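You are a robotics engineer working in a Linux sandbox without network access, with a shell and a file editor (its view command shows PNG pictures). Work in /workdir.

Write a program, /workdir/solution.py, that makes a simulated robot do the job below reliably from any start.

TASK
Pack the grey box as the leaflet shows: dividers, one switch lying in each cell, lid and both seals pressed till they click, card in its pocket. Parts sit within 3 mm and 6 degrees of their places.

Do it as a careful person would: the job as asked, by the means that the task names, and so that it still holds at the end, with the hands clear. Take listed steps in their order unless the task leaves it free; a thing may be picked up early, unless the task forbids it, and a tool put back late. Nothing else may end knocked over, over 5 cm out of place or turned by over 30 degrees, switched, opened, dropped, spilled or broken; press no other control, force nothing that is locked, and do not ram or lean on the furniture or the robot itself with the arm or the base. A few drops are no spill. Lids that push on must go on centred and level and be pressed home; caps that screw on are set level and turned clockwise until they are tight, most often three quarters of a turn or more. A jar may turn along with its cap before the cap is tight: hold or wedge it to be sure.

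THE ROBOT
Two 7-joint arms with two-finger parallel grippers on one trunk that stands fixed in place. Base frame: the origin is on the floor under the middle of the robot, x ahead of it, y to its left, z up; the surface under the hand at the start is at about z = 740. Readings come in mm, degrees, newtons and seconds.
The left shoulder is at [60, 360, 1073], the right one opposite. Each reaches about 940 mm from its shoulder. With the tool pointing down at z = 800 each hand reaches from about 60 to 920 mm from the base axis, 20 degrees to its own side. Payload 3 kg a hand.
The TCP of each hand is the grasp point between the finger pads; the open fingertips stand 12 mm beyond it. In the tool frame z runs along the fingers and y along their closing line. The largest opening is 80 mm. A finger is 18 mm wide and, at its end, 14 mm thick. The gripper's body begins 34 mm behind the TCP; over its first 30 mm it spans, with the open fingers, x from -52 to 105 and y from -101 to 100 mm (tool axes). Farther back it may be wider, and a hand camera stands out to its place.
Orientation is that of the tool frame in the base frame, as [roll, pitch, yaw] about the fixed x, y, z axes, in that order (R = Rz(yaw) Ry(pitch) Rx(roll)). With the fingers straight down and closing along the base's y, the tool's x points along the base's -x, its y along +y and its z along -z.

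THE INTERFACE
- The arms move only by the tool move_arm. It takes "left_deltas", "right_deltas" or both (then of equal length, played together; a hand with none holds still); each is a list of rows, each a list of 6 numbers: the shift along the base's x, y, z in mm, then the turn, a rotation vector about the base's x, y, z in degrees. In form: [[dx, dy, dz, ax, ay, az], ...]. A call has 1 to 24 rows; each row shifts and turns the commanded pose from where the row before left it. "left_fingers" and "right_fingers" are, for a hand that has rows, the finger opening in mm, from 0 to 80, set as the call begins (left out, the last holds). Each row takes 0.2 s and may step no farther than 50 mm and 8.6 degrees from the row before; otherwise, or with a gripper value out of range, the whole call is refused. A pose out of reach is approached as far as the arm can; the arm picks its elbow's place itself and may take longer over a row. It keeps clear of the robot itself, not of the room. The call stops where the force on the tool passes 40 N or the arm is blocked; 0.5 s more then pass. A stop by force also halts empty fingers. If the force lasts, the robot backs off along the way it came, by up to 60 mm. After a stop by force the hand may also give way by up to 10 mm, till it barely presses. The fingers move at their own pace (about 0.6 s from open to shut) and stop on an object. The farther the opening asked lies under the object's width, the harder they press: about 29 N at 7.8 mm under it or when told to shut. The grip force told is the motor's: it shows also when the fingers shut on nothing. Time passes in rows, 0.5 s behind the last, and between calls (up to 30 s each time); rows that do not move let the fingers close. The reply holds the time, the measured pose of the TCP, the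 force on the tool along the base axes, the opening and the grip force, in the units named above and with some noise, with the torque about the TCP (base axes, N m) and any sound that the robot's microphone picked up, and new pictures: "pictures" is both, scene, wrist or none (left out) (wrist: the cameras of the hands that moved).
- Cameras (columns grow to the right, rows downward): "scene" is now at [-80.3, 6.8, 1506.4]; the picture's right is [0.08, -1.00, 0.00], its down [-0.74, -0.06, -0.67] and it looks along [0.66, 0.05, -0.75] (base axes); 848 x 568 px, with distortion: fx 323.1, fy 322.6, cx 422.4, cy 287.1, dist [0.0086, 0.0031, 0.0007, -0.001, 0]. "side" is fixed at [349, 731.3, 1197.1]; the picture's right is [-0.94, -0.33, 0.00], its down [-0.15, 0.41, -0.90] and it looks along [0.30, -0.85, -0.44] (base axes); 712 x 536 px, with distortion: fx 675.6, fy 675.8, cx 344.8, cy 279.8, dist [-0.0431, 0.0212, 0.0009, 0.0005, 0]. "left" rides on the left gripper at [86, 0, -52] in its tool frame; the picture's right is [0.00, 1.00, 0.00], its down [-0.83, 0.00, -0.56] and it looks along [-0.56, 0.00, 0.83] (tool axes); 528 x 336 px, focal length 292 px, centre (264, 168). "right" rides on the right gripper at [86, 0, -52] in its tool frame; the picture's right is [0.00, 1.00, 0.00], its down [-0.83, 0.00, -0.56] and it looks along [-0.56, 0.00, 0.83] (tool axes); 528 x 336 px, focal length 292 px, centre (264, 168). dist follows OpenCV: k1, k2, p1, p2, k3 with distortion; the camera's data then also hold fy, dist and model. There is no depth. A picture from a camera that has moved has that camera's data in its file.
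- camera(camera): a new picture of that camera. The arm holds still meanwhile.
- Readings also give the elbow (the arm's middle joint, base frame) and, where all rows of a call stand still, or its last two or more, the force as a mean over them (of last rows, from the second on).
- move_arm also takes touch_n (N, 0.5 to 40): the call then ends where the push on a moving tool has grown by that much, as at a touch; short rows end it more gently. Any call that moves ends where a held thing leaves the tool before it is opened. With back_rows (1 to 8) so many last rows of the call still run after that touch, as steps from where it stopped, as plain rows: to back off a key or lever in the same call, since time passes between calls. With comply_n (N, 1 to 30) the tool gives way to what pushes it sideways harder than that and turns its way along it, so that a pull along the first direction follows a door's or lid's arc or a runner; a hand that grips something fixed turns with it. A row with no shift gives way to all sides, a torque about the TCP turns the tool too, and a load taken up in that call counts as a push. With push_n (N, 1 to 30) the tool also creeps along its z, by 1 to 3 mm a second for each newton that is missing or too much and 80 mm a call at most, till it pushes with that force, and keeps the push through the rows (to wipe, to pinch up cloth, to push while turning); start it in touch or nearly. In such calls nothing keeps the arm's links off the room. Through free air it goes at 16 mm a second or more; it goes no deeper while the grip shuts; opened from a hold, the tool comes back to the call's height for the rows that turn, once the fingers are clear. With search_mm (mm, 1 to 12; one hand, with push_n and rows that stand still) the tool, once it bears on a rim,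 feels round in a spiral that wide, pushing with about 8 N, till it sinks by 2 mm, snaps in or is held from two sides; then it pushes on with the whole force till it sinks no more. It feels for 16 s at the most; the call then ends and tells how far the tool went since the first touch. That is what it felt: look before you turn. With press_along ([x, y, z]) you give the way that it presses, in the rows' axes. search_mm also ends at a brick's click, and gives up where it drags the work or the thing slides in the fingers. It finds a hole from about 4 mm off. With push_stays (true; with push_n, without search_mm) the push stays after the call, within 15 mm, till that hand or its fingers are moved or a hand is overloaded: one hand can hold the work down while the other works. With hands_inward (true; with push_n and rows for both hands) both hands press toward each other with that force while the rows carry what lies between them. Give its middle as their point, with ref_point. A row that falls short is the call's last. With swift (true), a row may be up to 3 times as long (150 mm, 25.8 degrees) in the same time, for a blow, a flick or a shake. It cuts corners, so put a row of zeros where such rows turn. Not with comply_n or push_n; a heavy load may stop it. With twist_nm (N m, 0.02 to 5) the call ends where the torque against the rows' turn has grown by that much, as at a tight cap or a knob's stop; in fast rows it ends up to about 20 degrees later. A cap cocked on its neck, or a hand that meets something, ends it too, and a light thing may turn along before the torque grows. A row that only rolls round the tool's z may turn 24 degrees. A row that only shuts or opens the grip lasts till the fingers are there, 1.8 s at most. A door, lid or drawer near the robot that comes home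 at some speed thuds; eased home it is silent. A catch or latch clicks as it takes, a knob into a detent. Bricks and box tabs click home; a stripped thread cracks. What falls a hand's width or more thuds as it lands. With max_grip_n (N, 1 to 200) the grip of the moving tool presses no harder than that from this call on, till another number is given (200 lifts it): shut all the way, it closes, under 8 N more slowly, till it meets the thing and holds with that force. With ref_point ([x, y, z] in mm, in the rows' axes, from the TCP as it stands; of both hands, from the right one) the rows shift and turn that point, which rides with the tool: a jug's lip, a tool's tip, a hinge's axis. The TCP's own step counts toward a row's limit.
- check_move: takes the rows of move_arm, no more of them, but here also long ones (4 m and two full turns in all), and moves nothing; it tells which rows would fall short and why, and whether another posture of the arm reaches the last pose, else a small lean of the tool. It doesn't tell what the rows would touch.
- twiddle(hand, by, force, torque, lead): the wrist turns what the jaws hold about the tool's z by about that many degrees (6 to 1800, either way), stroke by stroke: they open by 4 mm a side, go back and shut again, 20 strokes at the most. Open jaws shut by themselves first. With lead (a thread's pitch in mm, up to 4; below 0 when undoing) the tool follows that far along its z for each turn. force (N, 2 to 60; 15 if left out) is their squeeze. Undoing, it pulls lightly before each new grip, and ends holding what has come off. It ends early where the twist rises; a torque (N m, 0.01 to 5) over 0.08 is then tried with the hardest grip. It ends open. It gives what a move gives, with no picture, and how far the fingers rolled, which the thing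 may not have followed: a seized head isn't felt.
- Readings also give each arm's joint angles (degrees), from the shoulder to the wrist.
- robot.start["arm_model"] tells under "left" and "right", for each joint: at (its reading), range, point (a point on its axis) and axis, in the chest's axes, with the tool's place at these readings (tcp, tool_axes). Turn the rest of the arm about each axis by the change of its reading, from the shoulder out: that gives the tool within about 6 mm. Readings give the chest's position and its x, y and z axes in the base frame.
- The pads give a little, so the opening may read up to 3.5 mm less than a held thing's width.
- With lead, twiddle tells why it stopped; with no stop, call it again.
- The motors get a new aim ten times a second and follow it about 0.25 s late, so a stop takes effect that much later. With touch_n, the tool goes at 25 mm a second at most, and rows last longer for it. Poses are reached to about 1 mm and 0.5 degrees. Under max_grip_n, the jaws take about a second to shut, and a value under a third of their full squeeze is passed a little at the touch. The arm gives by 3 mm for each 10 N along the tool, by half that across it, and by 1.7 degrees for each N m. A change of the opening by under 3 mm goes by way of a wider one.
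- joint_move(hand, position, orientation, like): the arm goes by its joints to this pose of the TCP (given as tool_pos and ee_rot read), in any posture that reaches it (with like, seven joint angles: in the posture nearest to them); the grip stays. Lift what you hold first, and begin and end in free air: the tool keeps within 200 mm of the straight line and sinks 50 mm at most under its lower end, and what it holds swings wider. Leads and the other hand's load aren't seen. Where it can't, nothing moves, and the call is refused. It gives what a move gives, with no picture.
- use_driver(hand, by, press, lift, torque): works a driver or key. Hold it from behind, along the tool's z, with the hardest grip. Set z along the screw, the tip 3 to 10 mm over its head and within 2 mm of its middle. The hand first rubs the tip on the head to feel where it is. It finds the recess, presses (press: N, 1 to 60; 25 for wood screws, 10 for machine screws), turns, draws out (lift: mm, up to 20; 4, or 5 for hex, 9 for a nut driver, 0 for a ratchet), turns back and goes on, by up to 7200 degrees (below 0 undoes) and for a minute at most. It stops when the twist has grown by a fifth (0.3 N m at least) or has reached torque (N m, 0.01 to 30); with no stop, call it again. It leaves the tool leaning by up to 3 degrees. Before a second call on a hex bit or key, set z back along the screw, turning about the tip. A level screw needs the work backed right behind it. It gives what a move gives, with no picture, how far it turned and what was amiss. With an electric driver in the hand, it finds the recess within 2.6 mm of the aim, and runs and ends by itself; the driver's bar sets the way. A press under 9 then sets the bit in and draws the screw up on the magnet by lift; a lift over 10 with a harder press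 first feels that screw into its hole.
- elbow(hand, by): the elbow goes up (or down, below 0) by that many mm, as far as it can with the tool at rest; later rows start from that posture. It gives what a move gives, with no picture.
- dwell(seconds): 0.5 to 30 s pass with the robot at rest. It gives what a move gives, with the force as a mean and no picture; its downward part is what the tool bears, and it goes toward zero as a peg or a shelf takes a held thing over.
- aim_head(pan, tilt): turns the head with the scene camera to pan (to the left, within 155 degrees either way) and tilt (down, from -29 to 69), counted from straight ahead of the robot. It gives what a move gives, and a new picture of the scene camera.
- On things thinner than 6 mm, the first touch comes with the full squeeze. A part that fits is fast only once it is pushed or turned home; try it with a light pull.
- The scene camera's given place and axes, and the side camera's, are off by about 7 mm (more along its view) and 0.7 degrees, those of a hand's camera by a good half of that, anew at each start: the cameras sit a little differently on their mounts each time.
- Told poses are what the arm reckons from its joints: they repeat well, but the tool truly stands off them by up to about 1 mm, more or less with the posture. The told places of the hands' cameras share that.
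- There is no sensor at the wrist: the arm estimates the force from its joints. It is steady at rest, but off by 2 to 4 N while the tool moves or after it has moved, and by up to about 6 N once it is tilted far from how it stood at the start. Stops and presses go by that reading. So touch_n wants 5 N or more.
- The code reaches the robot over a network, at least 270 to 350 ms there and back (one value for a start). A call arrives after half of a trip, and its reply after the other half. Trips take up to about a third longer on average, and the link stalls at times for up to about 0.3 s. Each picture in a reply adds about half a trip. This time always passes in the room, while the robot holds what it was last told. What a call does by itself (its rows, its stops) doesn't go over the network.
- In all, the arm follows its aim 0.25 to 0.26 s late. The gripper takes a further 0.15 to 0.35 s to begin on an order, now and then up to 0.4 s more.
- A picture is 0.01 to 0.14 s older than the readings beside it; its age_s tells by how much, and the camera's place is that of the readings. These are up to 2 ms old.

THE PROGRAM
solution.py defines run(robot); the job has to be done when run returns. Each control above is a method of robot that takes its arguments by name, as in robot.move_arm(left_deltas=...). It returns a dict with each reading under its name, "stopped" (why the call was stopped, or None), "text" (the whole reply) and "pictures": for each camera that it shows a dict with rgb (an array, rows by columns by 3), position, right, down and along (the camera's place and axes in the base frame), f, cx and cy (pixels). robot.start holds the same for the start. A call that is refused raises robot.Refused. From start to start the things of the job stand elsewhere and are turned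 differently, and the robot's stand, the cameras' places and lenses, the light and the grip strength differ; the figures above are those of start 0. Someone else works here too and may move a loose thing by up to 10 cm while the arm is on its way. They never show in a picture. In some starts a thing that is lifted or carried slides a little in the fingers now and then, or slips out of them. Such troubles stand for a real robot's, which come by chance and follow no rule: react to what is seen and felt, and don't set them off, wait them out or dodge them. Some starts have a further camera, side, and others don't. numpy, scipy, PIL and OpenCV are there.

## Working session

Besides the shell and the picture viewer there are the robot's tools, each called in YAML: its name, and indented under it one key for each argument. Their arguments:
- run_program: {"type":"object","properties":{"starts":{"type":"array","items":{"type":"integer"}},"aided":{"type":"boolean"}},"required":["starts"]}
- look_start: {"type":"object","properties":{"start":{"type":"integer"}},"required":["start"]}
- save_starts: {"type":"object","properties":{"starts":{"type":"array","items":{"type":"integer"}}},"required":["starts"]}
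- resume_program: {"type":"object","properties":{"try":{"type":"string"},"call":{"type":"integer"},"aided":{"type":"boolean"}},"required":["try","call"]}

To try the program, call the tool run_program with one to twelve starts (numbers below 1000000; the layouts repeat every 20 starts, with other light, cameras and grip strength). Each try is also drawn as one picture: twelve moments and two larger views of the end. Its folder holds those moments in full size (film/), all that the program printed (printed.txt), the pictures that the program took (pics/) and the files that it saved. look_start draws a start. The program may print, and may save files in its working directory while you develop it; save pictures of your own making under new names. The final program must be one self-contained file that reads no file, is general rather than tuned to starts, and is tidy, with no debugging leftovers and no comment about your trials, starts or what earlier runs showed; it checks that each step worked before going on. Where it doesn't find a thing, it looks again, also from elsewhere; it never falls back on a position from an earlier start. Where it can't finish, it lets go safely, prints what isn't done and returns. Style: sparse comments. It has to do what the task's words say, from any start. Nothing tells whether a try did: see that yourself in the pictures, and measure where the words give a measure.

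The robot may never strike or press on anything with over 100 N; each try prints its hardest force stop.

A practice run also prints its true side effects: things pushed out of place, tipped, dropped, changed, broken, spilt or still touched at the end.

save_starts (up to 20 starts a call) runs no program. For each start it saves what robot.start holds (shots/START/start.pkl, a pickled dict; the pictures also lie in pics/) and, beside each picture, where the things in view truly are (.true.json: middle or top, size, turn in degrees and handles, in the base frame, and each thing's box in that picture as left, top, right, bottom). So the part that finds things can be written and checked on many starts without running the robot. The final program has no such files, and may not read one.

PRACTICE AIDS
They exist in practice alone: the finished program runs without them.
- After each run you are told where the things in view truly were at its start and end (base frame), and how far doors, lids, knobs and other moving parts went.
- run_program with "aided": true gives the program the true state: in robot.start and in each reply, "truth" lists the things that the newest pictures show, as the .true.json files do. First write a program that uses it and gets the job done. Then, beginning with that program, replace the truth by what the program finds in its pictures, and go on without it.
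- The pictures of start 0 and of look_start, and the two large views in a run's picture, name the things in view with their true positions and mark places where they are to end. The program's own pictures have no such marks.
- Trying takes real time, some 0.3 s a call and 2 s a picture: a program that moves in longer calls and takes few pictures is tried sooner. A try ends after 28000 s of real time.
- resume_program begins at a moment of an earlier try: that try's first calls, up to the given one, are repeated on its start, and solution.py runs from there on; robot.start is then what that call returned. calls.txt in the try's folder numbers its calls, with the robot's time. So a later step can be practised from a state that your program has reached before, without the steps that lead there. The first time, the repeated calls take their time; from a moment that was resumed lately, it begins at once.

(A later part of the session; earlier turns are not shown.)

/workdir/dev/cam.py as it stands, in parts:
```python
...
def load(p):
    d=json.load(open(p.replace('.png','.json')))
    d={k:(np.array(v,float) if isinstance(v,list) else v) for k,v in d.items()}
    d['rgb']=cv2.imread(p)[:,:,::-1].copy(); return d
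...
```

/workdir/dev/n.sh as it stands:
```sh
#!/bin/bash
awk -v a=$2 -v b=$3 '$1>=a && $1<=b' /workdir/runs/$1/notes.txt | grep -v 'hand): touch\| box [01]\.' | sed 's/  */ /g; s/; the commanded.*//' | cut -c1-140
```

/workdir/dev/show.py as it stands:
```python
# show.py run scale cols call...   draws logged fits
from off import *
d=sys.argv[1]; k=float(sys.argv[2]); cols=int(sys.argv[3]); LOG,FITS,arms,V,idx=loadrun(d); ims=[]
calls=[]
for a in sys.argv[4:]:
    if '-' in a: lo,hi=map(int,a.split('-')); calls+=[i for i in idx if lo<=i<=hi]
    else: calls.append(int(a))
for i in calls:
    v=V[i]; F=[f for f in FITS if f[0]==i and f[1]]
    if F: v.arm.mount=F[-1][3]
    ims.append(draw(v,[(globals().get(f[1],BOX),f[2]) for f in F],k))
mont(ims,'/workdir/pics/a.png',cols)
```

run_program:
  starts: [7,8,9,10,11,12,13]
  aided: true

```text
start 7: the program ran to its end; ended at 1102 s after 446 calls; force stops 0; side effects: none; picture: runs/046_start7/film.png
truly, at the start (base frame, mm): grey returnable box middle [564.0, -46.0, 760.0], turned -90.0 degrees; short divider middle [419.0, -148.0, 759.0], turned -90.0 degrees; short divider middle [385.0, -148.0, 759.0], turned -90.0 degrees; long divider middle [453.0, -148.0, 759.0], turned -90.0 degrees; finished switch middle [516.0, 237.0, 751.0], turned 79.0 degrees; finished switch middle [512.0, 147.0, 751.0], turned -7.0 degrees; finished switch middle [597.0, 122.0, 751.0], turned -3.0 degrees; finished switch middle [679.0, 91.0, 751.0], turned -119.0 degrees; finished switch middle [681.0, 215.0, 751.0], turned 92.0 degrees; finished switch middle [650.0, -225.0, 751.0], turned -144.0 degrees; pink kanban card middle [350.0, -148.0, 768.0], turned -90.0 degrees; yellow box lid middle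 [386.0, 127.0, 753.0], turned -86.0 degrees; red push seal middle [496.0, -242.0, 752.0], turned -112.0 degrees; red push seal middle [499.0, -212.0, 752.0], turned -99.0 degrees; second cover tip middle [590.0, -464.0, 758.0], slid to 0.0 (shut 0.0, open 4.0); black switch cover middle [604.0, -466.0, 748.0], turned -9.0 degrees
truly, at the end (base frame, mm): grey returnable box middle [557.0, -43.0, 760.0], turned -94.0 degrees; short divider middle [561.0, -76.0, 760.0], turned 176.0 degrees; short divider middle [565.0, -12.0, 760.0], turned -4.0 degrees; long divider middle [563.0, -44.0, 760.0], turned -94.0 degrees; finished switch middle [587.0, -109.0, 755.0], turned -93.0 degrees; finished switch middle [591.0, -46.0, 755.0], turned -94.0 degrees; finished switch middle [596.0, 19.0, 755.0], turned -93.0 degrees; finished switch middle [534.0, -42.0, 755.0], turned -94.0 degrees; finished switch middle [538.0, 23.0, 755.0], turned -94.0 degrees; finished switch middle [530.0, -107.0, 755.0], turned -94.0 degrees; pink kanban card middle [350.0, -148.0, 768.0], turned -90.0 degrees; yellow box lid middle [563.0, -43.0, 786.0], turned -94.0 degrees; red push seal middle [570.0, 66.0, 778.0], turned -122.0 degrees; red push seal middle [556.0, -153.0, 779.0], turned 132.0 degrees; short blue post middle [432.0, 648.0, 775.0], turned -90.0 degrees; short blue post middle [432.0, 472.0, 775.0], turned -90.0 degrees
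truly, parts that move: second cover tip slides from 0 (shut) to 4 (open) mm: 0 at the start, 0 to 0 on the way, 0 at the end; first cover tip slides from 0 (shut) to 4 (open) mm: 0 at the start, 0 to 0 on the way, 0 at the end
285 a part slipped out of the fingers; 399 a seal does not go in
cpu 140 s, calls 447

start 8: the program ran to its end; ended at 811 s after 370 calls; force stops 0; side effects: none; picture: runs/046_start8/film.png
truly, at the start (base frame, mm): grey returnable box middle [546.0, -53.0, 760.0], turned -90.0 degrees; short divider middle [419.0, -148.0, 759.0], turned -90.0 degrees; short divider middle [385.0, -148.0, 759.0], turned -90.0 degrees; long divider middle [453.0, -148.0, 759.0], turned -90.0 degrees; finished switch middle [514.0, 227.0, 751.0], turned -24.0 degrees; finished switch middle [618.0, 204.0, 751.0], turned 29.0 degrees; finished switch middle [762.0, 220.0, 751.0], turned 160.0 degrees; finished switch middle [593.0, 131.0, 751.0], turned 1.0 degrees; finished switch middle [510.0, 137.0, 751.0], turned 71.0 degrees; finished switch middle [673.0, 96.0, 751.0], turned 134.0 degrees; pink kanban card middle [350.0, -148.0, 768.0], turned -90.0 degrees; yellow box lid middle [391.0, 91.0, 753.0], turned -84.0 degrees; red push seal middle [680.0, -38.0, 752.0], turned -139.0 degrees; red push seal middle [653.0, -254.0, 752.0], turned 122.0 degrees; white glide track middle [588.0, 323.0, 759.0], turned -90.0 degrees; second cover tip middle [590.0, -464.0, 758.0], slid to 0.0 (shut 0.0, open 4.0)
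truly, at the end (base frame, mm): grey returnable box middle [545.0, -51.0, 760.0], turned -91.0 degrees; short divider middle [550.0, -83.0, 760.0], turned 180.0 degrees; short divider middle [551.0, -20.0, 760.0], turned -1.0 degrees; long divider middle [550.0, -51.0, 760.0], turned -91.0 degrees; finished switch middle [579.0, 12.0, 755.0], turned -90.0 degrees; finished switch middle [578.0, -52.0, 755.0], turned -91.0 degrees; finished switch middle [523.0, 12.0, 755.0], turned -92.0 degrees; finished switch middle [577.0, -117.0, 755.0], turned -91.0 degrees; finished switch middle [522.0, -50.0, 755.0], turned -90.0 degrees; finished switch middle [522.0, -115.0, 755.0], turned -90.0 degrees; pink kanban card middle [486.0, -50.0, 769.0], turned -91.0 degrees; yellow box lid middle [550.0, -51.0, 786.0], turned -91.0 degrees; red push seal middle [549.0, -161.0, 778.0], turned -115.0 degrees; red push seal middle [552.0, 59.0, 778.0], turned 151.0 degrees; short blue post middle [432.0, 648.0, 775.0], turned -90.0 degrees; short blue post middle [432.0, 472.0, 775.0], turned -90.0 degrees
truly, parts that move: second cover tip slides from 0 (shut) to 4 (open) mm: 0 at the start, 0 to 0 on the way, 0 at the end; first cover tip slides from 0 (shut) to 4 (open) mm: 0 at the start, 0 to 0 on the way, 0 at the end
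214 a switch does not go in
cpu 53 s, calls 371

start 9: the program ran to its end; ended at 754 s after 348 calls; force stops 0; side effects: none; picture: runs/046_start9/film.png
truly, at the start (base frame, mm): grey returnable box middle [714.0, -46.0, 760.0], turned -90.0 degrees; short divider middle [569.0, -148.0, 759.0], turned -90.0 degrees; short divider middle [535.0, -148.0, 759.0], turned -90.0 degrees; long divider middle [603.0, -148.0, 759.0], turned -90.0 degrees; finished switch middle [664.0, 241.0, 751.0], turned -6.0 degrees; finished switch middle [833.0, 119.0, 751.0], turned 20.0 degrees; finished switch middle [825.0, 193.0, 751.0], turned 25.0 degrees; finished switch middle [739.0, 224.0, 751.0], turned 33.0 degrees; finished switch middle [732.0, 153.0, 751.0], turned -2.0 degrees; finished switch middle [827.0, -17.0, 751.0], turned -85.0 degrees; pink kanban card middle [500.0, -148.0, 768.0], turned -90.0 degrees; yellow box lid middle [544.0, 126.0, 753.0], turned -89.0 degrees; red push seal middle [522.0, -291.0, 752.0], turned -174.0 degrees; red push seal middle [857.0, -75.0, 752.0], turned 116.0 degrees; white glide track middle [738.0, 323.0, 759.0], turned -90.0 degrees; small yellow bin middle [588.0, 328.0, 761.0], turned 3.0 degrees
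truly, at the end (base frame, mm): grey returnable box middle [713.0, -47.0, 760.0], turned -91.0 degrees; short divider middle [719.0, -79.0, 760.0], turned 179.0 degrees; short divider middle [720.0, -15.0, 760.0], turned 179.0 degrees; long divider middle [719.0, -47.0, 760.0], turned -91.0 degrees; finished switch middle [748.0, 16.0, 755.0], turned -91.0 degrees; finished switch middle [746.0, -112.0, 755.0], turned -90.0 degrees; finished switch middle [689.0, -109.0, 755.0], turned -90.0 degrees; finished switch middle [691.0, -45.0, 755.0], turned -91.0 degrees; finished switch middle [692.0, 18.0, 755.0], turned -91.0 degrees; finished switch middle [747.0, -49.0, 755.0], turned -91.0 degrees; pink kanban card middle [655.0, -46.0, 769.0], turned -91.0 degrees; yellow box lid middle [719.0, -47.0, 786.0], turned -91.0 degrees; red push seal middle [717.0, -157.0, 778.0], turned -26.0 degrees; red push seal middle [721.0, 63.0, 778.0], turned -97.0 degrees; green sign middle [506.0, 560.0, 766.0], turned -90.0 degrees; short blue post middle [582.0, 472.0, 775.0], turned -90.0 degrees
truly, parts that move: first cover tip slides from 0 (shut) to 4 (open) mm: 0 at the start, 0 to 0 on the way, 0 at the end; second cover tip slides from 0 (shut) to 4 (open) mm: 0 at the start, 0 to 0 on the way, 0 at the end
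301 a seal is not where it was
cpu 50 s, calls 349

start 10: the program ran to its end; ended at 742 s after 338 calls; force stops 0; side effects: none; picture: runs/046_start10/film.png
truly, at the start (base frame, mm): grey returnable box middle [578.0, -8.0, 760.0], turned -93.0 degrees; short divider middle [419.0, -98.0, 759.0], turned -90.0 degrees; short divider middle [385.0, -98.0, 759.0], turned -90.0 degrees; long divider middle [453.0, -98.0, 759.0], turned -90.0 degrees; finished switch middle [521.0, 268.0, 751.0], turned 15.0 degrees; finished switch middle [518.0, 175.0, 751.0], turned 6.0 degrees; finished switch middle [606.0, 267.0, 751.0], turned -4.0 degrees; finished switch middle [598.0, 197.0, 751.0], turned -9.0 degrees; finished switch middle [768.0, 299.0, 751.0], turned -92.0 degrees; finished switch middle [707.0, 78.0, 751.0], turned 93.0 degrees; pink kanban card middle [350.0, -98.0, 768.0], turned -90.0 degrees; yellow box lid middle [392.0, 153.0, 753.0], turned -87.0 degrees; red push seal middle [300.0, -81.0, 752.0], turned 121.0 degrees; red push seal middle [349.0, -221.0, 752.0], turned 104.0 degrees; small yellow bin middle [438.0, 378.0, 761.0], turned 3.0 degrees; white glide track middle [588.0, 373.0, 759.0], turned -90.0 degrees
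truly, at the end (base frame, mm): grey returnable box middle [577.0, -7.0, 760.0], turned -93.0 degrees; short divider middle [585.0, 24.0, 760.0], turned 177.0 degrees; short divider middle [582.0, -40.0, 760.0], turned 177.0 degrees; long divider middle [583.0, -8.0, 760.0], turned -93.0 degrees; finished switch middle [608.0, -73.0, 755.0], turned -92.0 degrees; finished switch middle [610.0, -9.0, 755.0], turned -93.0 degrees; finished switch middle [615.0, 55.0, 755.0], turned -93.0 degrees; finished switch middle [559.0, 58.0, 755.0], turned -93.0 degrees; finished switch middle [553.0, -6.0, 755.0], turned -93.0 degrees; finished switch middle [552.0, -70.0, 755.0], turned -93.0 degrees; pink kanban card middle [519.0, -4.0, 769.0], turned -93.0 degrees; yellow box lid middle [583.0, -8.0, 786.0], turned -93.0 degrees; red push seal middle [589.0, 102.0, 778.0], turned 58.0 degrees; red push seal middle [578.0, -118.0, 778.0], turned -108.0 degrees; short blue post middle [432.0, 522.0, 775.0], turned -90.0 degrees; long cream post middle [432.0, 460.0, 787.0], turned -90.0 degrees
truly, parts that move: first cover tip slides from 0 (shut) to 4 (open) mm: 0 at the start, 0 to 0 on the way, 0 at the end
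243 the fingers missed a lid
cpu 49 s, calls 339

start 11: the program ran to its end; ended at 689 s after 317 calls; force stops 1, the hardest at 40 N; side effects: none; picture: runs/046_start11/film.png
truly, at the start (base frame, mm): grey returnable box middle [556.0, 56.0, 760.0], turned -91.0 degrees; short divider middle [419.0, -48.0, 759.0], turned -90.0 degrees; short divider middle [385.0, -48.0, 759.0], turned -90.0 degrees; long divider middle [453.0, -48.0, 759.0], turned -90.0 degrees; finished switch middle [581.0, 306.0, 751.0], turned -14.0 degrees; finished switch middle [730.0, 339.0, 751.0], turned -84.0 degrees; finished switch middle [693.0, 131.0, 751.0], turned 178.0 degrees; finished switch middle [512.0, 236.0, 751.0], turned -4.0 degrees; finished switch middle [661.0, 306.0, 751.0], turned -10.0 degrees; finished switch middle [683.0, 217.0, 751.0], turned -29.0 degrees; pink kanban card middle [350.0, -48.0, 768.0], turned -90.0 degrees; yellow box lid middle [394.0, 215.0, 753.0], turned -93.0 degrees; red push seal middle [522.0, -201.0, 752.0], turned 168.0 degrees; red push seal middle [518.0, -154.0, 752.0], turned -137.0 degrees; second cover tip middle [590.0, -364.0, 758.0], slid to 0.0 (shut 0.0, open 4.0); black switch cover middle [604.0, -366.0, 748.0], turned -9.0 degrees
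truly, at the end (base frame, mm): grey returnable box middle [555.0, 56.0, 760.0], turned -90.0 degrees; short divider middle [561.0, 88.0, 760.0], turned 0.0 degrees; short divider middle [561.0, 24.0, 760.0], turned 180.0 degrees; long divider middle [560.0, 56.0, 760.0], turned -90.0 degrees; finished switch middle [589.0, -9.0, 755.0], turned -89.0 degrees; finished switch middle [532.0, 57.0, 755.0], turned -90.0 degrees; finished switch middle [533.0, 121.0, 755.0], turned -90.0 degrees; finished switch middle [590.0, 120.0, 755.0], turned -88.0 degrees; finished switch middle [589.0, 56.0, 755.0], turned -90.0 degrees; finished switch middle [532.0, -9.0, 755.0], turned -91.0 degrees; pink kanban card middle [496.0, 57.0, 769.0], turned -90.0 degrees; yellow box lid middle [561.0, 56.0, 786.0], turned -90.0 degrees; red push seal middle [562.0, 166.0, 778.0], turned -129.0 degrees; red push seal middle [560.0, -54.0, 778.0], turned -108.0 degrees; long cream post middle [432.0, 510.0, 787.0], turned -90.0 degrees; short blue post middle [432.0, 572.0, 775.0], turned -90.0 degrees
truly, parts that move: second cover tip slides from 0 (shut) to 4 (open) mm: 0 at the start, 0 to 0 on the way, 0 at the end; first cover tip slides from 0 (shut) to 4 (open) mm: 0 at the start, 0 to 0 on the way, 0 at the end
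231 a seal is not where it was; 260 stopped in row 1 (right hand): the force on the 
cpu 67 s, calls 318

start 12: the program ran to its end; ended at 581 s after 287 calls; force stops 0; side effects: none; picture: runs/046_start12/film.png
truly, at the start (base frame, mm): grey returnable box middle [552.0, -6.0, 760.0], turned -87.0 degrees; short divider middle [419.0, -98.0, 759.0], turned -90.0 degrees; short divider middle [385.0, -98.0, 759.0], turned -90.0 degrees; long divider middle [453.0, -98.0, 759.0], turned -90.0 degrees; finished switch middle [514.0, 275.0, 751.0], turned -9.0 degrees; finished switch middle [698.0, 68.0, 751.0], turned -71.0 degrees; finished switch middle [602.0, 257.0, 751.0], turned 24.0 degrees; finished switch middle [524.0, 203.0, 751.0], turned -12.0 degrees; finished switch middle [691.0, 156.0, 751.0], turned -114.0 degrees; finished switch middle [669.0, -187.0, 751.0], turned -86.0 degrees; pink kanban card middle [350.0, -98.0, 768.0], turned -90.0 degrees; yellow box lid middle [389.0, 145.0, 753.0], turned -96.0 degrees; red push seal middle [528.0, -203.0, 752.0], turned 6.0 degrees; red push seal middle [444.0, -231.0, 752.0], turned 31.0 degrees; white glide track middle [588.0, 373.0, 759.0], turned -90.0 degrees; grey pipe rail middle [586.0, 450.0, 760.0], turned 0.0 degrees
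truly, at the end (base frame, mm): grey returnable box middle [552.0, -7.0, 760.0], turned -87.0 degrees; short divider middle [557.0, 25.0, 760.0], turned -177.0 degrees; short divider middle [560.0, -38.0, 760.0], turned -177.0 degrees; long divider middle [558.0, -7.0, 760.0], turned -87.0 degrees; finished switch middle [587.0, -5.0, 755.0], turned -84.0 degrees; finished switch middle [530.0, -9.0, 755.0], turned -87.0 degrees; finished switch middle [588.0, -70.0, 755.0], turned -87.0 degrees; finished switch middle [583.0, 59.0, 755.0], turned -86.0 degrees; finished switch middle [526.0, 56.0, 755.0], turned -87.0 degrees; finished switch middle [534.0, -73.0, 755.0], turned -87.0 degrees; pink kanban card middle [494.0, -10.0, 769.0], turned -87.0 degrees; yellow box lid middle [558.0, -7.0, 786.0], turned -87.0 degrees; red push seal middle [564.0, -117.0, 778.0], turned 129.0 degrees; red push seal middle [552.0, 103.0, 778.0], turned 63.0 degrees; short blue post middle [432.0, 522.0, 775.0], turned -90.0 degrees; long cream post middle [432.0, 460.0, 787.0], turned -90.0 degrees
truly, parts that move: first cover tip slides from 0 (shut) to 4 (open) mm: 0 at the start, 0 to 0 on the way, 0 at the end; second cover tip slides from 0 (shut) to 4 (open) mm: 0 at the start, 0 to 0 on the way, 0 at the end

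cpu 35 s, calls 288

start 13: the program ran to its end; ended at 858 s after 403 calls; force stops 0; side effects: none; picture: runs/046_start13/film.png
truly, at the start (base frame, mm): grey returnable box middle [704.0, 59.0, 760.0], turned -85.0 degrees; short divider middle [569.0, -48.0, 759.0], turned -90.0 degrees; short divider middle [535.0, -48.0, 759.0], turned -90.0 degrees; long divider middle [603.0, -48.0, 759.0], turned -90.0 degrees; finished switch middle [657.0, 232.0, 751.0], turned 48.0 degrees; finished switch middle [833.0, 73.0, 751.0], turned -171.0 degrees; finished switch middle [743.0, 230.0, 751.0], turned 79.0 degrees; finished switch middle [808.0, 319.0, 751.0], turned -105.0 degrees; finished switch middle [886.0, 323.0, 751.0], turned 67.0 degrees; finished switch middle [825.0, 153.0, 751.0], turned -9.0 degrees; pink kanban card middle [500.0, -48.0, 768.0], turned -90.0 degrees; yellow box lid middle [538.0, 237.0, 753.0], turned -89.0 degrees; red push seal middle [641.0, -152.0, 752.0], turned -19.0 degrees; red push seal middle [592.0, -173.0, 752.0], turned -76.0 degrees; small yellow bin middle [588.0, 428.0, 761.0], turned 3.0 degrees; white glide track middle [738.0, 423.0, 759.0], turned -90.0 degrees
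truly, at the end (base frame, mm): grey returnable box middle [703.0, 60.0, 760.0], turned -86.0 degrees; short divider middle [711.0, 28.0, 760.0], turned 4.0 degrees; short divider middle [706.0, 92.0, 760.0], turned 4.0 degrees; long divider middle [708.0, 60.0, 760.0], turned -86.0 degrees; finished switch middle [738.0, 63.0, 755.0], turned -85.0 degrees; finished switch middle [676.0, 123.0, 755.0], turned -87.0 degrees; finished switch middle [681.0, 58.0, 755.0], turned -85.0 degrees; finished switch middle [733.0, 126.0, 755.0], turned -86.0 degrees; finished switch middle [742.0, -2.0, 755.0], turned -85.0 degrees; finished switch middle [685.0, -6.0, 755.0], turned -86.0 degrees; pink kanban card middle [644.0, 56.0, 769.0], turned -86.0 degrees; yellow box lid middle [708.0, 61.0, 786.0], turned -86.0 degrees; red push seal middle [717.0, -49.0, 778.0], turned 137.0 degrees; red push seal middle [700.0, 170.0, 778.0], turned -42.0 degrees; long cream post middle [582.0, 510.0, 787.0], turned -90.0 degrees; short blue post middle [582.0, 572.0, 775.0], turned -90.0 degrees
truly, parts that move: first cover tip slides from 0 (shut) to 4 (open) mm: 0 at the start, 0 to 0 on the way, 0 at the end; second cover tip slides from 0 (shut) to 4 (open) mm: 0 at the start, 0 to 0 on the way, 0 at the end
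272 a part slipped out of the fingers; 358 a part slipped out of the fingers
cpu 61 s, calls 404
```

```bash
cd /workdir; dev/n.sh 046_start7 275 345 | head -70; echo; dev/n.sh 046_start11 250 275 | head -30; cd dev; python3 score.py 046 | cut -c1-200 | head -20
```

```text
276 box 3.00 0.84 726 [ 1.68 0.02 -0.09 -0.04 0.08 -0.01]
276 DONE seal
276 PLAN seal pack 1.70 right [ 499.34 -212.73 0.76] [110. 0. 60.] hold 13.20 0.00 0.00
278 track seal 0.89 58 [ 0.78 0.42 -0.4 -0.03 -0.03 0.01]
282 grip 12.60 [1.4 0. 1.2]
284 MOVE pack 0.93 right [110. 0. 25.2 0. 0. 120. ]
285 !! stopped in row 8 (right hand): the held thing left the tool
285 TROUBLE a part slipped out of the fingers
288 box 3.00 0.85 1715 [ 1.89 0.01 -0.35 0.01 0.03 -0.07]
288 locate [(1.24, 0.94, 228), (1.24, 0.94, 228), (1.23, 0.94, 226), (1.21, 0.93, 228)]
288 located seal 1.24 0.94 [111.77 -27.24 25.44 173.66 -46.36 -1.98]
288 PLAN seal drag 9.46 right [ 538.23 -159.26 -1.49] [ 515.17 -176.96 -1.53] hold 0 90.00 0.00
292 feel True [ 1.1 -0.64 3.47 0.48 -0.24 0.35] [0.8 0.6 1.7]
297 locate [(1.31, 0.95, 234), (1.31, 0.94, 234), (1.31, 0.94, 232), (1.3, 0.95, 234)]
297 located seal 1.31 0.95 [135.87 -47.87 6.63 -84.4 -35.37 34.64]
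297 PLAN seal drag 5.81 right [ 516.93 -182.78 -102.25] [ 490.61 -167.48 -110.13] hold 0 -91.00 0.00
301 feel True [ 0.08 -0.93 4.33 0.15 0.16 0.16] [ 0.2 -0.3 2.3]
306 locate [(1.31, 0.92, 234), (1.31, 0.92, 231), (1.3, 0.92, 234), (1.29, 0.92, 234)]
306 located seal 1.31 0.92 [139.59 -43.05 6.65 -83.56 -38.46 39.86]
306 PLAN seal drag 10.61 right [ 521.65 -186.63 -98.83] [ 498.65 -175.28 -77.58] hold 0 -90.00 0.00
310 feel True [1.15 1.21 4.27 0.28 0.41 0.54] [0.7 0.3 0.9]
315 locate [(1.26, 0.92, 240), (1.26, 0.92, 239), (1.26, 0.91, 241), (1.26, 0.91, 241)]
315 located seal 1.26 0.92 [134.81 -53.49 6.08 37.13 -87.94 -66.38]
315 PLAN seal drag 7.01 right [ 511.35 -181.55 -85.59] [ 494.75 -172.27 -75.08] hold 0 -180.00 0.00
319 feel True [0.03 0.78 4.48 0.46 0.36 0.28] [ 1.9 -0.5 0.2]
324 locate [(1.26, 0.91, 241), (1.26, 0.91, 241), (1.25, 0.9, 241), (1.24, 0.9, 241)]
324 located seal 1.26 0.91 [131.67 -60.92 6.17 -74.44 -57.25 59.95]
324 PLAN seal hand over 38.54 right [ 504.01 -178.21 -81.7 ] [510. -9.07 -84.58] hold 4.60 -0.00 2.00
326 track seal 0.92 79 [-0.28 -0.29 -0.44 -0.01 -0.11 -0.33]
330 grip 3.60 [1.4 0.6 1. ]
333 MOVE hand over 32.39 right [510. -9.09 891.42 -36.45 -36.45 -84.54]
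334 held seal 0.00 10 [0. 0. 0. 0. 0. 0.] 3.60
334 SWUNG 0.59 15 [-1.76 0.28 -0.7 0. 16.74 0.01]
339 grip 12.60 [-3.9 2.5 -0.4]
343 UNWIND right [-14.8, -6.6, -9.4, 135.8, -1.6, 50.8, -23.5] [ 0.1 0. 0.2 -0.1 0.1 0.2]
344 box 3.00 0.84 723 [-6.55 4.45 -0.43 -0. 0.06 -2.49]
345 MOVE pack 1.27 left [110. 0. 25.2 -0. -0. -90. ]

251 !! {'heard': 'snap'}
251 press 7 [559.7 -53.4 802.3] [-1.5 -0.6 6.5] True
252 press 4 [559.7 -53.3 802.4] [-0.8 -0.6 4.2] True
254 box 3.00 0.81 727 [ 0.16 -0.03 0.16 -0.01 -0.01 0.03]
254 DONE seal
254 PLAN seal hand over 33.15 right [ 580.96 -211.87 120.19] [510. -9.07 -84.58] hold 4.60 -0.00 2.00
256 track seal 0.87 80 [ 0.62 -0.08 -0.54 0. 0.06 -0.19]
260 !! stopped in row 1 (right hand): the force on the tool passed its limit at 40 N (the readings are from after the stop)
260 TROUBLE stopped in row 1 (right hand): the force on the tool passed its limit at 40 N (the readings are from after the stop)
263 located seal 1 0.87 [268.9 22.54 6.21 -77.39 -64.25 -76.63]
263 PLAN seal hand over 35.04 right [ 581.29 -212.88 121.04] [510. -9.07 -84.58] hold 4.60 -0.00 0.00
265 track seal 0.84 80 [ 0.65 -0.3 -0.5 0. 0.08 0.38]
269 grip 3.80 [0.1 0.4 0.1]
272 MOVE hand over 32.38 right [510. -9.08 891.41 -36.41 -36.41 -84.56]
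273 held seal 0.60 17 [-0.5 -0.04 -0.44 0. -0.15 -0. ] 3.80
== 046_start10 339 calls
  done 13 clicks 0 detours 0
  switches x [-0.   0.3  0.4  0.4  0.3 -0.1] y [ 0.2 -1.2  0.5  0.9 -1.8  0.6] yaw [ 1. -0. -0. -0. -0. -0.] tilt 0.0
== 046_start11 318 calls
  done 13 clicks 0 detours 0
  switches x [ 0.7 -1.  -0.7  0.3  0.   0.7] y [-0.2 -0.8  0.2  0.8 -0.2 -0.8] yaw [ 1.  0.  0.  2.  0. -1.] tilt 0.0
  slide 91 finished switch [-1.6  0.5 -0.2 -3.6] z 76 ['pictures']
  slide 109 finished switch [-1.3  0.2  1.4 -5.2] z 77 ['pictures']
  slide 145 finished switch [-0.1 -0.2  0.1 -4.1] z 76 ['pictures']
  slide 190 finished switch [ 0.1 -1.2  1.3  6. ] z 77 ['pictures']
  slide 273 red push seal [  0.6  -0.6  -0.5 -87.4] z 159 ['pictures']
== 046_start12 288 calls
  done 13 clicks 0 detours 0
  switches x [-0.2  0.8  0.5  0.   0.1  0.6] y [ 0.8  0.2 -1.6  0.2 -0.4  0.8] yaw [3. 0. 0. 1. 0. 0.] tilt 0.0
  slide 109 finished switch [-0.4  0.1  0.4 -3.3] z 77 ['pictures']
  slide 163 finished switch [ 0.5  0.5 -0.1  3.4] z 78 ['pictures']
== 046_start13 404 calls
  done 13 clicks 0 detours 0
  switches x [-0.6 -0.4  0.5  0.6  0.2  0.3] y [ 0.9 -0.3  0.2  0.3  0.3 -0.3] yaw [ 1. -1.  1.  0.  1.  0.] tilt 0.0
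  slide 123 finished switch [ 2.4 -0.3  3.6 13. ] z 74 ['pictures']
```

```bash
cd /workdir && dev/n.sh 046_start7 345 446 | grep -v "SWUNG\|box 3" | head -70; echo; dev/n.sh 046_start7 255 275 | head -30; cd dev; cat tr.py; python3 tr.py 046_start7 240 346 grey | head -30; python3 tr.py 046_start11 0 260 seal | head
```

```text
345 MOVE pack 1.27 left [110. 0. 25.2 -0. -0. -90. ]
347 held seal 0.52 40 [ 0.02 0.02 -0.17 -0.01 1.05 -0. ] 12.60
351 feel True [ 0.39 -0.13 11.86 -0.14 -0.11 -0.54] [ 0.7 0.9 -0.9]
351 gap 15.86
356 held seal 0.88 42 [-0.02 0.05 0.03 -0.01 -0.32 0. ] 12.60
360 feel True [ 0.32 0.07 12.28 0.14 -0.11 -0.18] [-2. 2.7 0.4]
360 gap 16.28
365 held seal 0.83 40 [ 0.01 -0.02 0.03 -0.04 -0.22 0.01] 12.60
369 feel True [ 0.08 -0.23 12.1 -0.08 0.12 -0.46] [2.5 2.4 1.2]
369 gap 16.10
374 held seal 0.86 40 [-0.04 -0.01 0.09 -0.02 0.11 0. ] 12.60
378 feel True [-0.21 -0.01 11.77 -0.3 0.03 -0.32] [-1.1 2.3 -1.6]
378 gap 15.77
383 held seal 0.84 40 [ 0.01 0. 0.01 -0.02 -0.04 0.01] 12.60
387 feel True [ 0.56 0.52 12. 0.18 0.23 -0.16] [1.9 0.4 0.5]
387 gap 16.00
392 held seal 0.84 39 [-0.04 -0.01 0.06 -0. -0.21 0. ] 12.60
396 feel True [ 0.13 0.17 11.98 0.07 0.14 -0.32] [0.1 0.6 0. ]
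396 gap 15.98
399 TROUBLE a seal does not go in
400 MOVE set down 45.71 left [ 351.82 56.78 740.24 13.9 5.65 -134.84]
401 held seal 0.84 39 [ 0.06 -0.06 0.02 0.01 -0.07 -0. ] 12.60
404 feel True [ 0.46 0.59 5.64 -0.04 0.2 -0.3 ] [ 2.3 0.2 -0.5]
409 locate [(1.23, 0.91, 249), (1.22, 0.91, 247), (1.21, 0.91, 248), (1.21, 0.91, 249)]
409 located seal 1.23 0.91 [ -58.53 -241.77 24.28 51.48 171.6 -0.38]
409 PLAN seal hand over 36.36 left [325.38 31.34 0.61] [510. 12.37 65.14] hold 4.60 -0.00 1.00
412 track seal 0.91 82 [-0.1 0.16 -0.19 -0.02 -0.08 -0.03]
416 grip 3.60 [ 0.6 1.8 -2.5]
419 MOVE hand over 35.56 left [510. 12.37 901.8 75.33 -75.33 65.17]
420 held seal 0.93 42 [-0.63 0.16 -0.66 -0.11 -0.57 -0. ] 3.60
425 grip 12.60 [ 2. -1.9 1.2]
429 UNWIND left [23.8, -9.7, -47.6, 135.8, -9.3, 51.0, -17.4] [ 0. 0.2 -0.5 0.1 -0.1 0.1]
431 MOVE pack 1.71 right [ 110. 0. 25.2 -0. -0. -120. ]
432 held seal 0.60 35 [-0.05 0.5 -0.07 -0.03 -0.05 -0. ] 12.60
436 feel True [-0.14 0.22 3.13 0.03 -0.24 0.44] [1.3 0.2 1.1]
436 gap 7.13
439 held seal 0.85 34 [ 0.02 -0.1 0.06 -0.04 -0.13 -0.01] 12.60
443 gap 3.09

256 box 3.00 0.80 747 [ 0.81 -0.14 0.1 -0.03 0.06 -0.75]
257 track seal 0.93 58 [ 1.3 0.73 -0.39 0. -0.05 0.31]
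261 grip 12.30 [ 1.2 -0.3 1.4]
263 MOVE pack 1.16 right [-110. 0. 25.2 0. 0. 90. ]
264 held seal 0.70 39 [-0.44 0.28 -0.16 -0.02 -0.51 0. ] 12.60
268 gap 4.04
272 press 7 [567.7 61.5 803.6] [1. 0.6 4. ] False
273 !! {'heard': 'snap'}
273 press 10 [568. 61.7 802.5] [-1.8 -1.7 10.4] True
274 press 4 [568. 61.7 802.5] [0.2 0.1 4.1] True
# tr.py run from to name : per-call truth of things
import sys,pickle,numpy as np
L=pickle.load(open(f'/workdir/runs/{sys.argv[1]}/log.pkl','rb'))[0]
for i in range(int(sys.argv[2]),min(len(L),int(sys.argv[3])+1)):
    n,k,o=L[i]; s=[x for x in('left','right') if x+'_deltas' in k]
    if n!='move_arm': continue
    s=s[0]; print(i,o['time_s'],o[s+'_tool_pos'],'F',o[s+'_wrist_force'][2],'o',o[s+'_opening'],o.get('heard',''),*[f"{[int(c) for c in t['centre']]} t{t['tilt']} {t['foot_top_z']}" for t in o.get('truth',[]) if sys.argv[4] in t['name'] and np.hypot(*(np.array(t['centre'][:2])-o[s+'_tool_pos'][:2]))<60])
240 528.9 [565.8, -47.8, 825.5] F 0.5 o 9.6  [560, -47, 760] t0 [740.0, 780.0]
241 530.4 [566.6, -48.0, 815.5] F 0.5 o 9.6  [560, -47, 760] t0 [740.0, 780.0]
242 531.8 [566.4, -47.9, 807.5] F -1.3 o 9.6  [560, -47, 760] t0 [740.0, 780.0]
243 533.1 [566.1, -48.7, 802.1] F 1.0 o 9.6  [560, -47, 760] t0 [740.0, 780.0]
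244 535.2 [566.7, -48.7, 798.5] F 5.9 o 9.6  [561, -47, 760] t0 [740.0, 780.0]
245 537.3 [566.9, -48.9, 798.3] F 18.0 o 9.6  [561, -48, 760] t0 [740.0, 780.0]
246 538.9 [567.0, -49.0, 798.3] F 17.2 o 9.6  [561, -48, 760] t0 [740.0, 780.0]
247 541.0 [566.5, -48.7, 797.2] F 27.3 o 9.6 snap [561, -48, 760] t0 [740.0, 780.0]
248 542.7 [566.5, -48.7, 797.2] F 23.1 o 9.6  [561, -48, 760] t0 [740.0, 780.0]
249 544.8 [566.0, -48.3, 797.2] F 3.2 o 9.6  [561, -47, 760] t0 [740.0, 780.0]
250 546.6 [566.0, -48.3, 797.2] F -1.4 o 17.4  [561, -47, 760] t0 [740.0, 780.0]
251 548.0 [564.0, -46.1, 809.8] F -0.7 o 17.4  [561, -47, 760] t0 [740.0, 780.0]
252 549.3 [564.7, -46.1, 839.3] F -1.9 o 17.4  [561, -47, 760] t0 [740.0, 780.0]
253 553.2 [549.0, -47.4, 877.4] F -0.8 o 80.1  [561, -47, 760] t0 [740.0, 780.0]
254 559.7 [501.3, 559.3, 1010.6] F 0.1 o 80.1 
256 563.9 [547.7, -49.3, 877.3] F 0.6 o 79.5  [561, -47, 760] t0 [740.0, 780.0]
257 566.6 [495.4, -243.8, 836.9] F 0.6 o 79.5 
258 568.5 [497.2, -242.8, 811.6] F 1.0 o 23.1 
259 570.7 [497.0, -243.0, 781.9] F 1.0 o 23.1 
260 572.2 [497.1, -242.2, 767.0] F 1.2 o 23.1 
261 573.8 [497.0, -242.2, 767.2] F 1.4 o 12.3 
262 575.3 [496.6, -242.5, 787.3] F -1.2 o 12.3 
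264 580.1 [569.5, 61.3, 820.8] F 1.5 o 12.6 
265 581.5 [567.5, 61.2, 821.0] F 1.4 o 12.6 
266 582.8 [567.5, 60.9, 815.7] F 2.5 o 12.6 
267 584.1 [567.4, 61.7, 809.1] F 2.4 o 12.6 
268 585.7 [568.7, 61.5, 797.4] F 1.9 o 12.6 
269 587.5 [568.7, 61.5, 797.3] F 1.9 o 20.4 
270 588.8 [568.5, 61.2, 812.9] F 0.0 o 20.4 
271 590.4 [567.5, 61.3, 812.4] F 0.6 o 0.0 
1 2.4 [499.9, 559.8, 1010.3] F 1.0 o 79.9 
2 4.8 [486.4, -49.7, 1068.3] F -1.1 o 79.9 
3 7.9 [559.6, 57.0, 859.6] F -0.4 o 79.9 
4 11.3 [559.1, 57.2, 880.2] F 0.2 o 79.9 
5 14.6 [560.0, 57.3, 870.1] F 0.1 o 79.9 
6 20.8 [591.8, -85.4, 988.0] F 0.3 o 79.9 
7 23.2 [451.5, -85.6, 988.1] F -0.4 o 79.9 
8 25.7 [311.6, -85.2, 988.0] F -0.6 o 79.9 
9 30.0 [498.8, -560.6, 1009.8] F 0.2 o 79.9 
10 33.6 [561.3, 55.6, 859.8] F 0.4 o 79.9 Exception ignored on flushing sys.stdout:
BrokenPipeError: [Errno 32] Broken pipe
```

```bash
cd /workdir/dev; python3 tr.py 046_start7 326 352 seal | cut -c1-150; python3 tr.py 046_start7 401 407 seal | cut -c1-150; python3 - <<'EOF'
import pickle
L=pickle.load(open('/workdir/runs/046_start7/log.pkl','rb'))[0]; last=None
for i in range(276,446):
    t=[(t['centre'],t['yaw']) for t in L[i][2].get('truth',[]) if 'grey ret' in t['name']]
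    if t and t!=last: print(i,t); last=t
EOF
python3 tr.py 046_start11 256 270 seal | cut -c1-150; python3 show.py 046_start7 1 3 326 334 347 356 401 420
```

```text
326 780.1 [504.8, -177.7, 829.7] F 2.4 o 80.1  [507, -166, 747] t90 [738.0, 755.0]
327 782.0 [504.9, -177.0, 798.3] F 0.0 o 14.4  [507, -166, 747] t90 [738.0, 755.0]
328 784.1 [505.1, -175.8, 768.7] F -0.1 o 14.4  [507, -166, 747] t90 [738.0, 755.0]
329 785.8 [504.8, -176.0, 752.9] F 1.2 o 14.4  [507, -166, 747] t90 [738.0, 755.0]
330 787.3 [504.9, -176.0, 753.1] F 1.0 o 3.6  [507, -166, 747] t90 [740.0, 754.0]
331 789.0 [504.5, -176.3, 773.2] F -0.4 o 3.6  [507, -166, 767] t90 [760.0, 774.0]
334 794.0 [510.2, -12.0, 897.4] F 0.0 o 3.6  [510, 0, 900] t47 [886.0, 914.0]
335 798.8 [509.6, 122.7, 959.8] F -0.8 o 80.1 
336 800.6 [510.4, 55.8, 924.9] F -0.7 o 23.7  [510, 0, 900] t47 [886.0, 913.0]
337 802.7 [510.3, 28.5, 911.6] F -0.7 o 23.7  [510, 0, 900] t47 [886.0, 914.0]
338 804.4 [509.9, 14.9, 905.2] F 0.1 o 23.7  [510, 0, 900] t47 [886.0, 913.0]
339 805.9 [509.5, 14.9, 904.8] F -0.4 o 12.6  [510, 0, 900] t47 [886.0, 913.0]
340 807.7 [510.6, -12.2, 897.2] F 1.0 o 13.8  [510, 0, 900] t47 [886.0, 913.0]
341 809.5 [510.0, -95.2, 984.1] F -0.4 o 13.8 
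342 813.2 [499.2, -560.6, 1009.2] F -0.3 o 13.8 
344 822.4 [550.4, -48.2, 877.4] F -0.7 o 12.6  [554, -48, 861] t16 [847.0, 875.0]
346 829.0 [556.0, -153.1, 830.4] F 0.3 o 12.6  [554, -152, 814] t16 [799.0, 828.0]
347 830.3 [555.8, -154.0, 821.2] F 0.6 o 12.6  [554, -153, 805] t16 [790.0, 819.0]
348 831.9 [556.6, -153.5, 817.4] F -1.9 o 12.6  [551, -152, 802] t3 [789.0, 815.0]
349 833.2 [556.6, -153.3, 811.9] F -1.7 o 12.6  [551, -152, 797] t3 [784.0, 810.0]
350 834.7 [555.6, -153.3, 806.5] F -0.9 o 12.6  [550, -152, 791] t3 [778.0, 804.0]
351 836.1 [556.1, -153.8, 806.2] F -0.9 o 12.6  [550, -153, 791] t3 [778.0, 804.0]
352 837.4 [555.8, -153.6, 818.5] F -1.9 o 12.6  [550, -153, 803] t3 [790.0, 816.0]
401 959.7 [349.3, 55.0, 819.8] F -0.1 o 12.6  [347, 53, 803] t15 [789.0, 818.0]
402 962.0 [349.2, 54.7, 789.4] F -1.3 o 12.6  [347, 53, 773] t15 [759.0, 787.0]
403 963.5 [349.6, 54.6, 775.2] F -0.2 o 12.6  [348, 53, 759] t15 [744.0, 773.0]
404 965.1 [349.4, 54.4, 769.0] F -0.5 o 12.6  [348, 53, 752] t15 [738.0, 767.0]
405 966.6 [349.4, 54.4, 768.9] F -0.6 o 22.5  [326, 32, 752] t180 [740.0, 765.0]
406 968.2 [348.9, 54.4, 813.7] F -2.2 o 22.5  [326, 32, 752] t180 [740.0, 765.0]
407 973.4 [332.3, 55.8, 878.0] F -2.1 o 80.1  [326, 32, 752] t180 [740.0, 765.0]
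276 [([561.0, -47.0, 760.0], -91.0)]
311 [([557.0, -43.0, 760.0], -94.0)]
256 549.0 [585.0, -212.5, 828.6] F -0.2 o 79.9  [593, -214, 747] t90 [740.0, 754.0]
257 551.0 [584.6, -212.7, 796.9] F -0.5 o 14.8  [593, -214, 747] t90 [740.0, 754.0]
258 553.0 [583.5, -213.1, 766.5] F 0.0 o 14.8  [593, -214, 747] t90 [740.0, 754.0]
259 554.4 [583.6, -212.5, 752.8] F 2.2 o 14.6  [593, -214, 747] t90 [740.0, 754.0]
260 555.8 [583.7, -212.2, 752.8] F 0.6 o 8.6  [594, -215, 747] t90 [738.0, 755.0]
261 558.1 [575.3, -214.2, 878.1] F -0.2 o 79.9  [594, -215, 747] t90 [738.0, 755.0]
262 561.8 [589.5, -232.6, 877.9] F 0.6 o 79.9  [594, -215, 747] t90 [738.0, 755.0]
263 565.5 [610.1, -223.6, 877.8] F -0.9 o 79.9  [594, -215, 747] t90 [738.0, 755.0]
265 582.6 [585.3, -213.0, 828.9] F -0.9 o 79.9  [594, -215, 747] t90 [738.0, 755.0]
266 584.6 [585.1, -213.5, 797.1] F -1.0 o 14.2  [594, -215, 747] t90 [738.0, 755.0]
267 586.6 [585.9, -213.6, 767.1] F 0.5 o 14.2  [594, -215, 747] t90 [738.0, 755.0]
268 588.1 [584.7, -213.0, 753.0] F -0.8 o 14.2  [594, -215, 747] t90 [738.0, 755.0]
269 589.3 [584.7, -213.4, 753.0] F 0.1 o 3.8  [593, -215, 747] t90 [738.0, 756.0]
270 590.8 [584.7, -213.5, 773.2] F -0.4 o 3.8  [593, -215, 767] t90 [758.0, 777.0]
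```

View /workdir/pics/a.png

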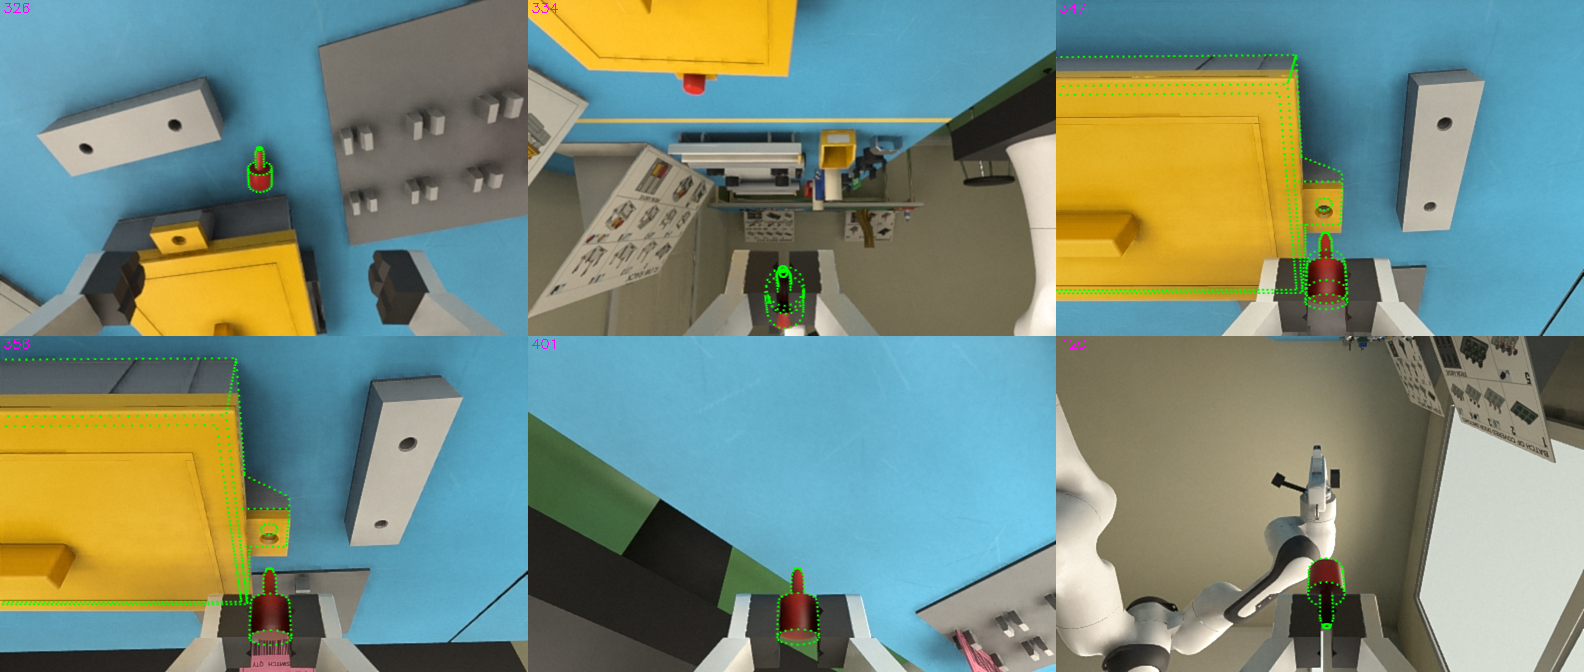

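```bash
cd /workdir/dev; python3 - <<'EOF'
import pickle,numpy as np
L=pickle.load(open('/workdir/runs/046_start7/log.pkl','rb'))[0]
for i in (308,309,310,311,312,346,347,348,349):
    n,k,o=L[i]; s='left' if 'left_deltas' in k else 'right'; print(i,{a:(np.round(np.sum(b,0),1).tolist(),len(b)) if 'deltas' in a else b for a,b in k.items()},o[s+'_tool_pos'],o[s+'_ee_rot'],o[s+'_wrist_force'],[(t['centre'],t['tilt']) for t in o['truth'] if 'seal' in t['name']])
L=pickle.load(open('/workdir/runs/046_start11/log.pkl','rb'))[0]; last=None
for i in range(0,262):
    for t in L[i][2].get('truth',[]):
        if 'seal' in t['name'] and t['centre'][2]<755 and i>215: print(i,t['centre'],t['tilt'],end='; ')
EOF
cd ..; dev/n.sh 046_start11 226 240
```

```text
308 {'right_deltas': ([7.8, -4.8, -66.6, -0.0, -0.0, -41.4], 9), 'right_fingers': 0.0} [526.0, -174.0, 811.5] [179.7, 0.4, -70.9] [0.4, 0.6, 0.3] [([568.0, 63.0, 778.0], 0), ([530.0, -176.0, 747.0], 90)]
309 {'right_deltas': ([0.0, 0.0, -38.0, 0.0, 0.0, 0.0], 8), 'touch_n': 7.0} [526.2, -173.5, 772.8] [179.7, 0.4, -70.9] [1.0, -0.2, 1.6] [([568.0, 63.0, 778.0], 0), ([530.0, -176.0, 747.0], 90)]
310 {'right_deltas': ([-0.5, -0.8, -11.7, 0.0, -0.0, 0.0], 6), 'touch_n': 5} [526.3, -173.9, 765.7] [179.7, 0.4, -70.9] [0.7, 0.3, 0.9] [([568.0, 63.0, 778.0], 0), ([528.0, -175.0, 747.0], 90)]
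311 {'right_deltas': ([-29.3, 11.5, -1.4, -0.0, 0.0, 30.4], 19)} [497.2, -164.0, 765.2] [179.8, 0.4, -41.0] [4.0, -3.3, 3.7] [([570.0, 66.0, 778.0], 0), ([515.0, -169.0, 747.0], 90)]
312 {'right_deltas': ([0.0, 0.0, 45.0, 0.0, 0.0, 0.0], 6)} [496.6, -163.0, 809.3] [179.7, 0.2, -41.0] [1.3, 0.5, -0.2] [([571.0, 67.0, 778.0], 0), ([515.0, -169.0, 747.0], 90)]
346 {'left_deltas': ([4.3, -105.5, -47.6, 0.3, -0.2, -184.1], 24)} [556.0, -153.1, 830.4] [-179.9, -0.2, -4.5] [-1.3, 0.7, 0.3] [([571.0, 67.0, 778.0], 0), ([554.0, -152.0, 814.0], 16)]
347 {'left_deltas': ([0.0, 0.0, -8.9, 0.0, 0.0, 0.0], 2), 'pictures': 'wrist'} [555.8, -154.0, 821.2] [-179.9, -0.2, -4.5] [-0.5, 1.7, 0.6] [([571.0, 67.0, 778.0], 0), ([554.0, -153.0, 805.0], 16)]
348 {'left_deltas': ([1.3, 0.1, -3.2, 0.9, 12.5, -0.0], 2), 'touch_n': 7.0} [556.6, -153.5, 817.4] [179.8, 12.3, -4.7] [-0.6, 1.9, -1.9] [([571.0, 67.0, 778.0], 0), ([551.0, -152.0, 802.0], 3)]
349 {'left_deltas': ([-0.4, -0.1, -5.5, 0.0, 0.0, 0.0], 2), 'touch_n': 7.0} [556.6, -153.3, 811.9] [179.9, 12.2, -4.7] [0.2, 1.4, -1.7] [([571.0, 67.0, 778.0], 0), ([551.0, -152.0, 797.0], 3)]
216 [522.0, -201.0, 752.0] 0; 216 [518.0, -154.0, 752.0] 0; 217 [522.0, -201.0, 752.0] 0; 217 [518.0, -154.0, 752.0] 0; 218 [522.0, -201.0, 752.0] 0; 218 [518.0, -154.0, 752.0] 0; 219 [522.0, -201.0, 752.0] 0; 219 [518.0, -154.0, 752.0] 0; 220 [522.0, -201.0, 752.0] 0; 220 [518.0, -154.0, 752.0] 0; 221 [522.0, -201.0, 752.0] 0; 221 [518.0, -154.0, 752.0] 0; 222 [522.0, -201.0, 752.0] 0; 222 [518.0, -154.0, 752.0] 0; 223 [522.0, -201.0, 752.0] 0; 223 [518.0, -154.0, 752.0] 0; 224 [522.0, -201.0, 752.0] 0; 224 [518.0, -154.0, 752.0] 0; 225 [522.0, -201.0, 752.0] 0; 225 [518.0, -154.0, 752.0] 0; 226 [522.0, -201.0, 752.0] 0; 226 [518.0, -154.0, 752.0] 0; 227 [522.0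, -201.0, 752.0] 0; 227 [518.0, -154.0, 752.0] 0; 228 [522.0, -201.0, 752.0] 0; 228 [518.0, -154.0, 752.0] 0; 229 [522.0, -201.0, 752.0] 0; 229 [518.0, -154.0, 752.0] 0; 230 [522.0, -201.0, 752.0] 0; 230 [518.0, -154.0, 752.0] 0; 231 [549.0, -206.0, 752.0] 112; 231 [518.0, -154.0, 752.0] 0; 232 [593.0, -214.0, 747.0] 90; 232 [518.0, -154.0, 752.0] 0; 233 [593.0, -214.0, 747.0] 90; 233 [518.0, -154.0, 752.0] 0; 234 [593.0, -214.0, 747.0] 90; 234 [518.0, -154.0, 752.0] 0; 235 [593.0, -214.0, 747.0] 90; 235 [518.0, -154.0, 752.0] 0; 236 [593.0, -214.0, 747.0] 90; 236 [518.0, -154.0, 752.0] 0; 237 [593.0, -214.0, 747.0] 90; 237 [518.0, -154.0, 752.0] 0; 238 [593.0, -214.0, 747.0] 90; 238 [518.0, -154.0, 752.0] 0; 239 [593.0, -214.0, 747.0] 90; 239 [518.0, -154.0, 752.0] 0; 240 [593.0, -214.0, 747.0] 90; 240 [518.0, -154.0, 753.0] 2; 241 [593.0, -214.0, 747.0] 90; 242 [593.0, -214.0, 747.0] 90; 243 [593.0, -214.0, 747.0] 90; 244 [593.0, -214.0, 747.0] 90; 245 [593.0, -214.0, 747.0] 90; 246 [593.0, -214.0, 747.0] 90; 247 [593.0, -214.0, 747.0] 90; 248 [593.0, -214.0, 747.0] 90; 249 [593.0, -214.0, 747.0] 90; 250 [593.0, -214.0, 747.0] 90; 251 [593.0, -214.0, 747.0] 90; 252 [593.0, -214.0, 747.0] 90; 253 [593.0, -214.0, 747.0] 90; 254 [593.0, -214.0, 747.0] 90; 255 [593.0, -214.0, 747.0] 90; 256 [593.0, -214.0, 747.0] 90; 257 [593.0, -214.0, 747.0] 90; 258 [593.0, -214.0, 747.0] 90; 259 [593.0, -214.0, 747.0] 90; 260 [594.0, -215.0, 747.0] 90; 261 [594.0, -215.0, 747.0] 90; 229 box 3.00 0.84 747 [-0.38 -0.22 0.2 -0.01 0.02 -0.33]
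229 DONE lid
229 PLAN seal pack 1.84 right [ 521.5 -201.24 0.36] [110. 0. 0.] hold 13.20 150.00 0.00
231 track seal 0.12 56 [ 3.8 -1.67 -0.05 -0. -0. -0. ]
231 TROUBLE a seal is not where it was
234 locate [(1.27, 0.92, 235), (1.27, 0.92, 235), (1.26, 0.91, 235), (1.24, 0.92, 235)]
234 located seal 1.27 0.92 [267.91 22.69 6.33 -91.51 7.3 -8.12]
234 PLAN seal pack 1.86 right [ 517.74 -153.73 -0.53] [110. 0. 60.] hold 13.20 15.00 0.00
236 track seal 0.85 58 [ 0.5 0.25 -0.32 -0.04 -0.03 0.33]
240 grip 12.80 [ 0.8 -0.3 -0.1]
```

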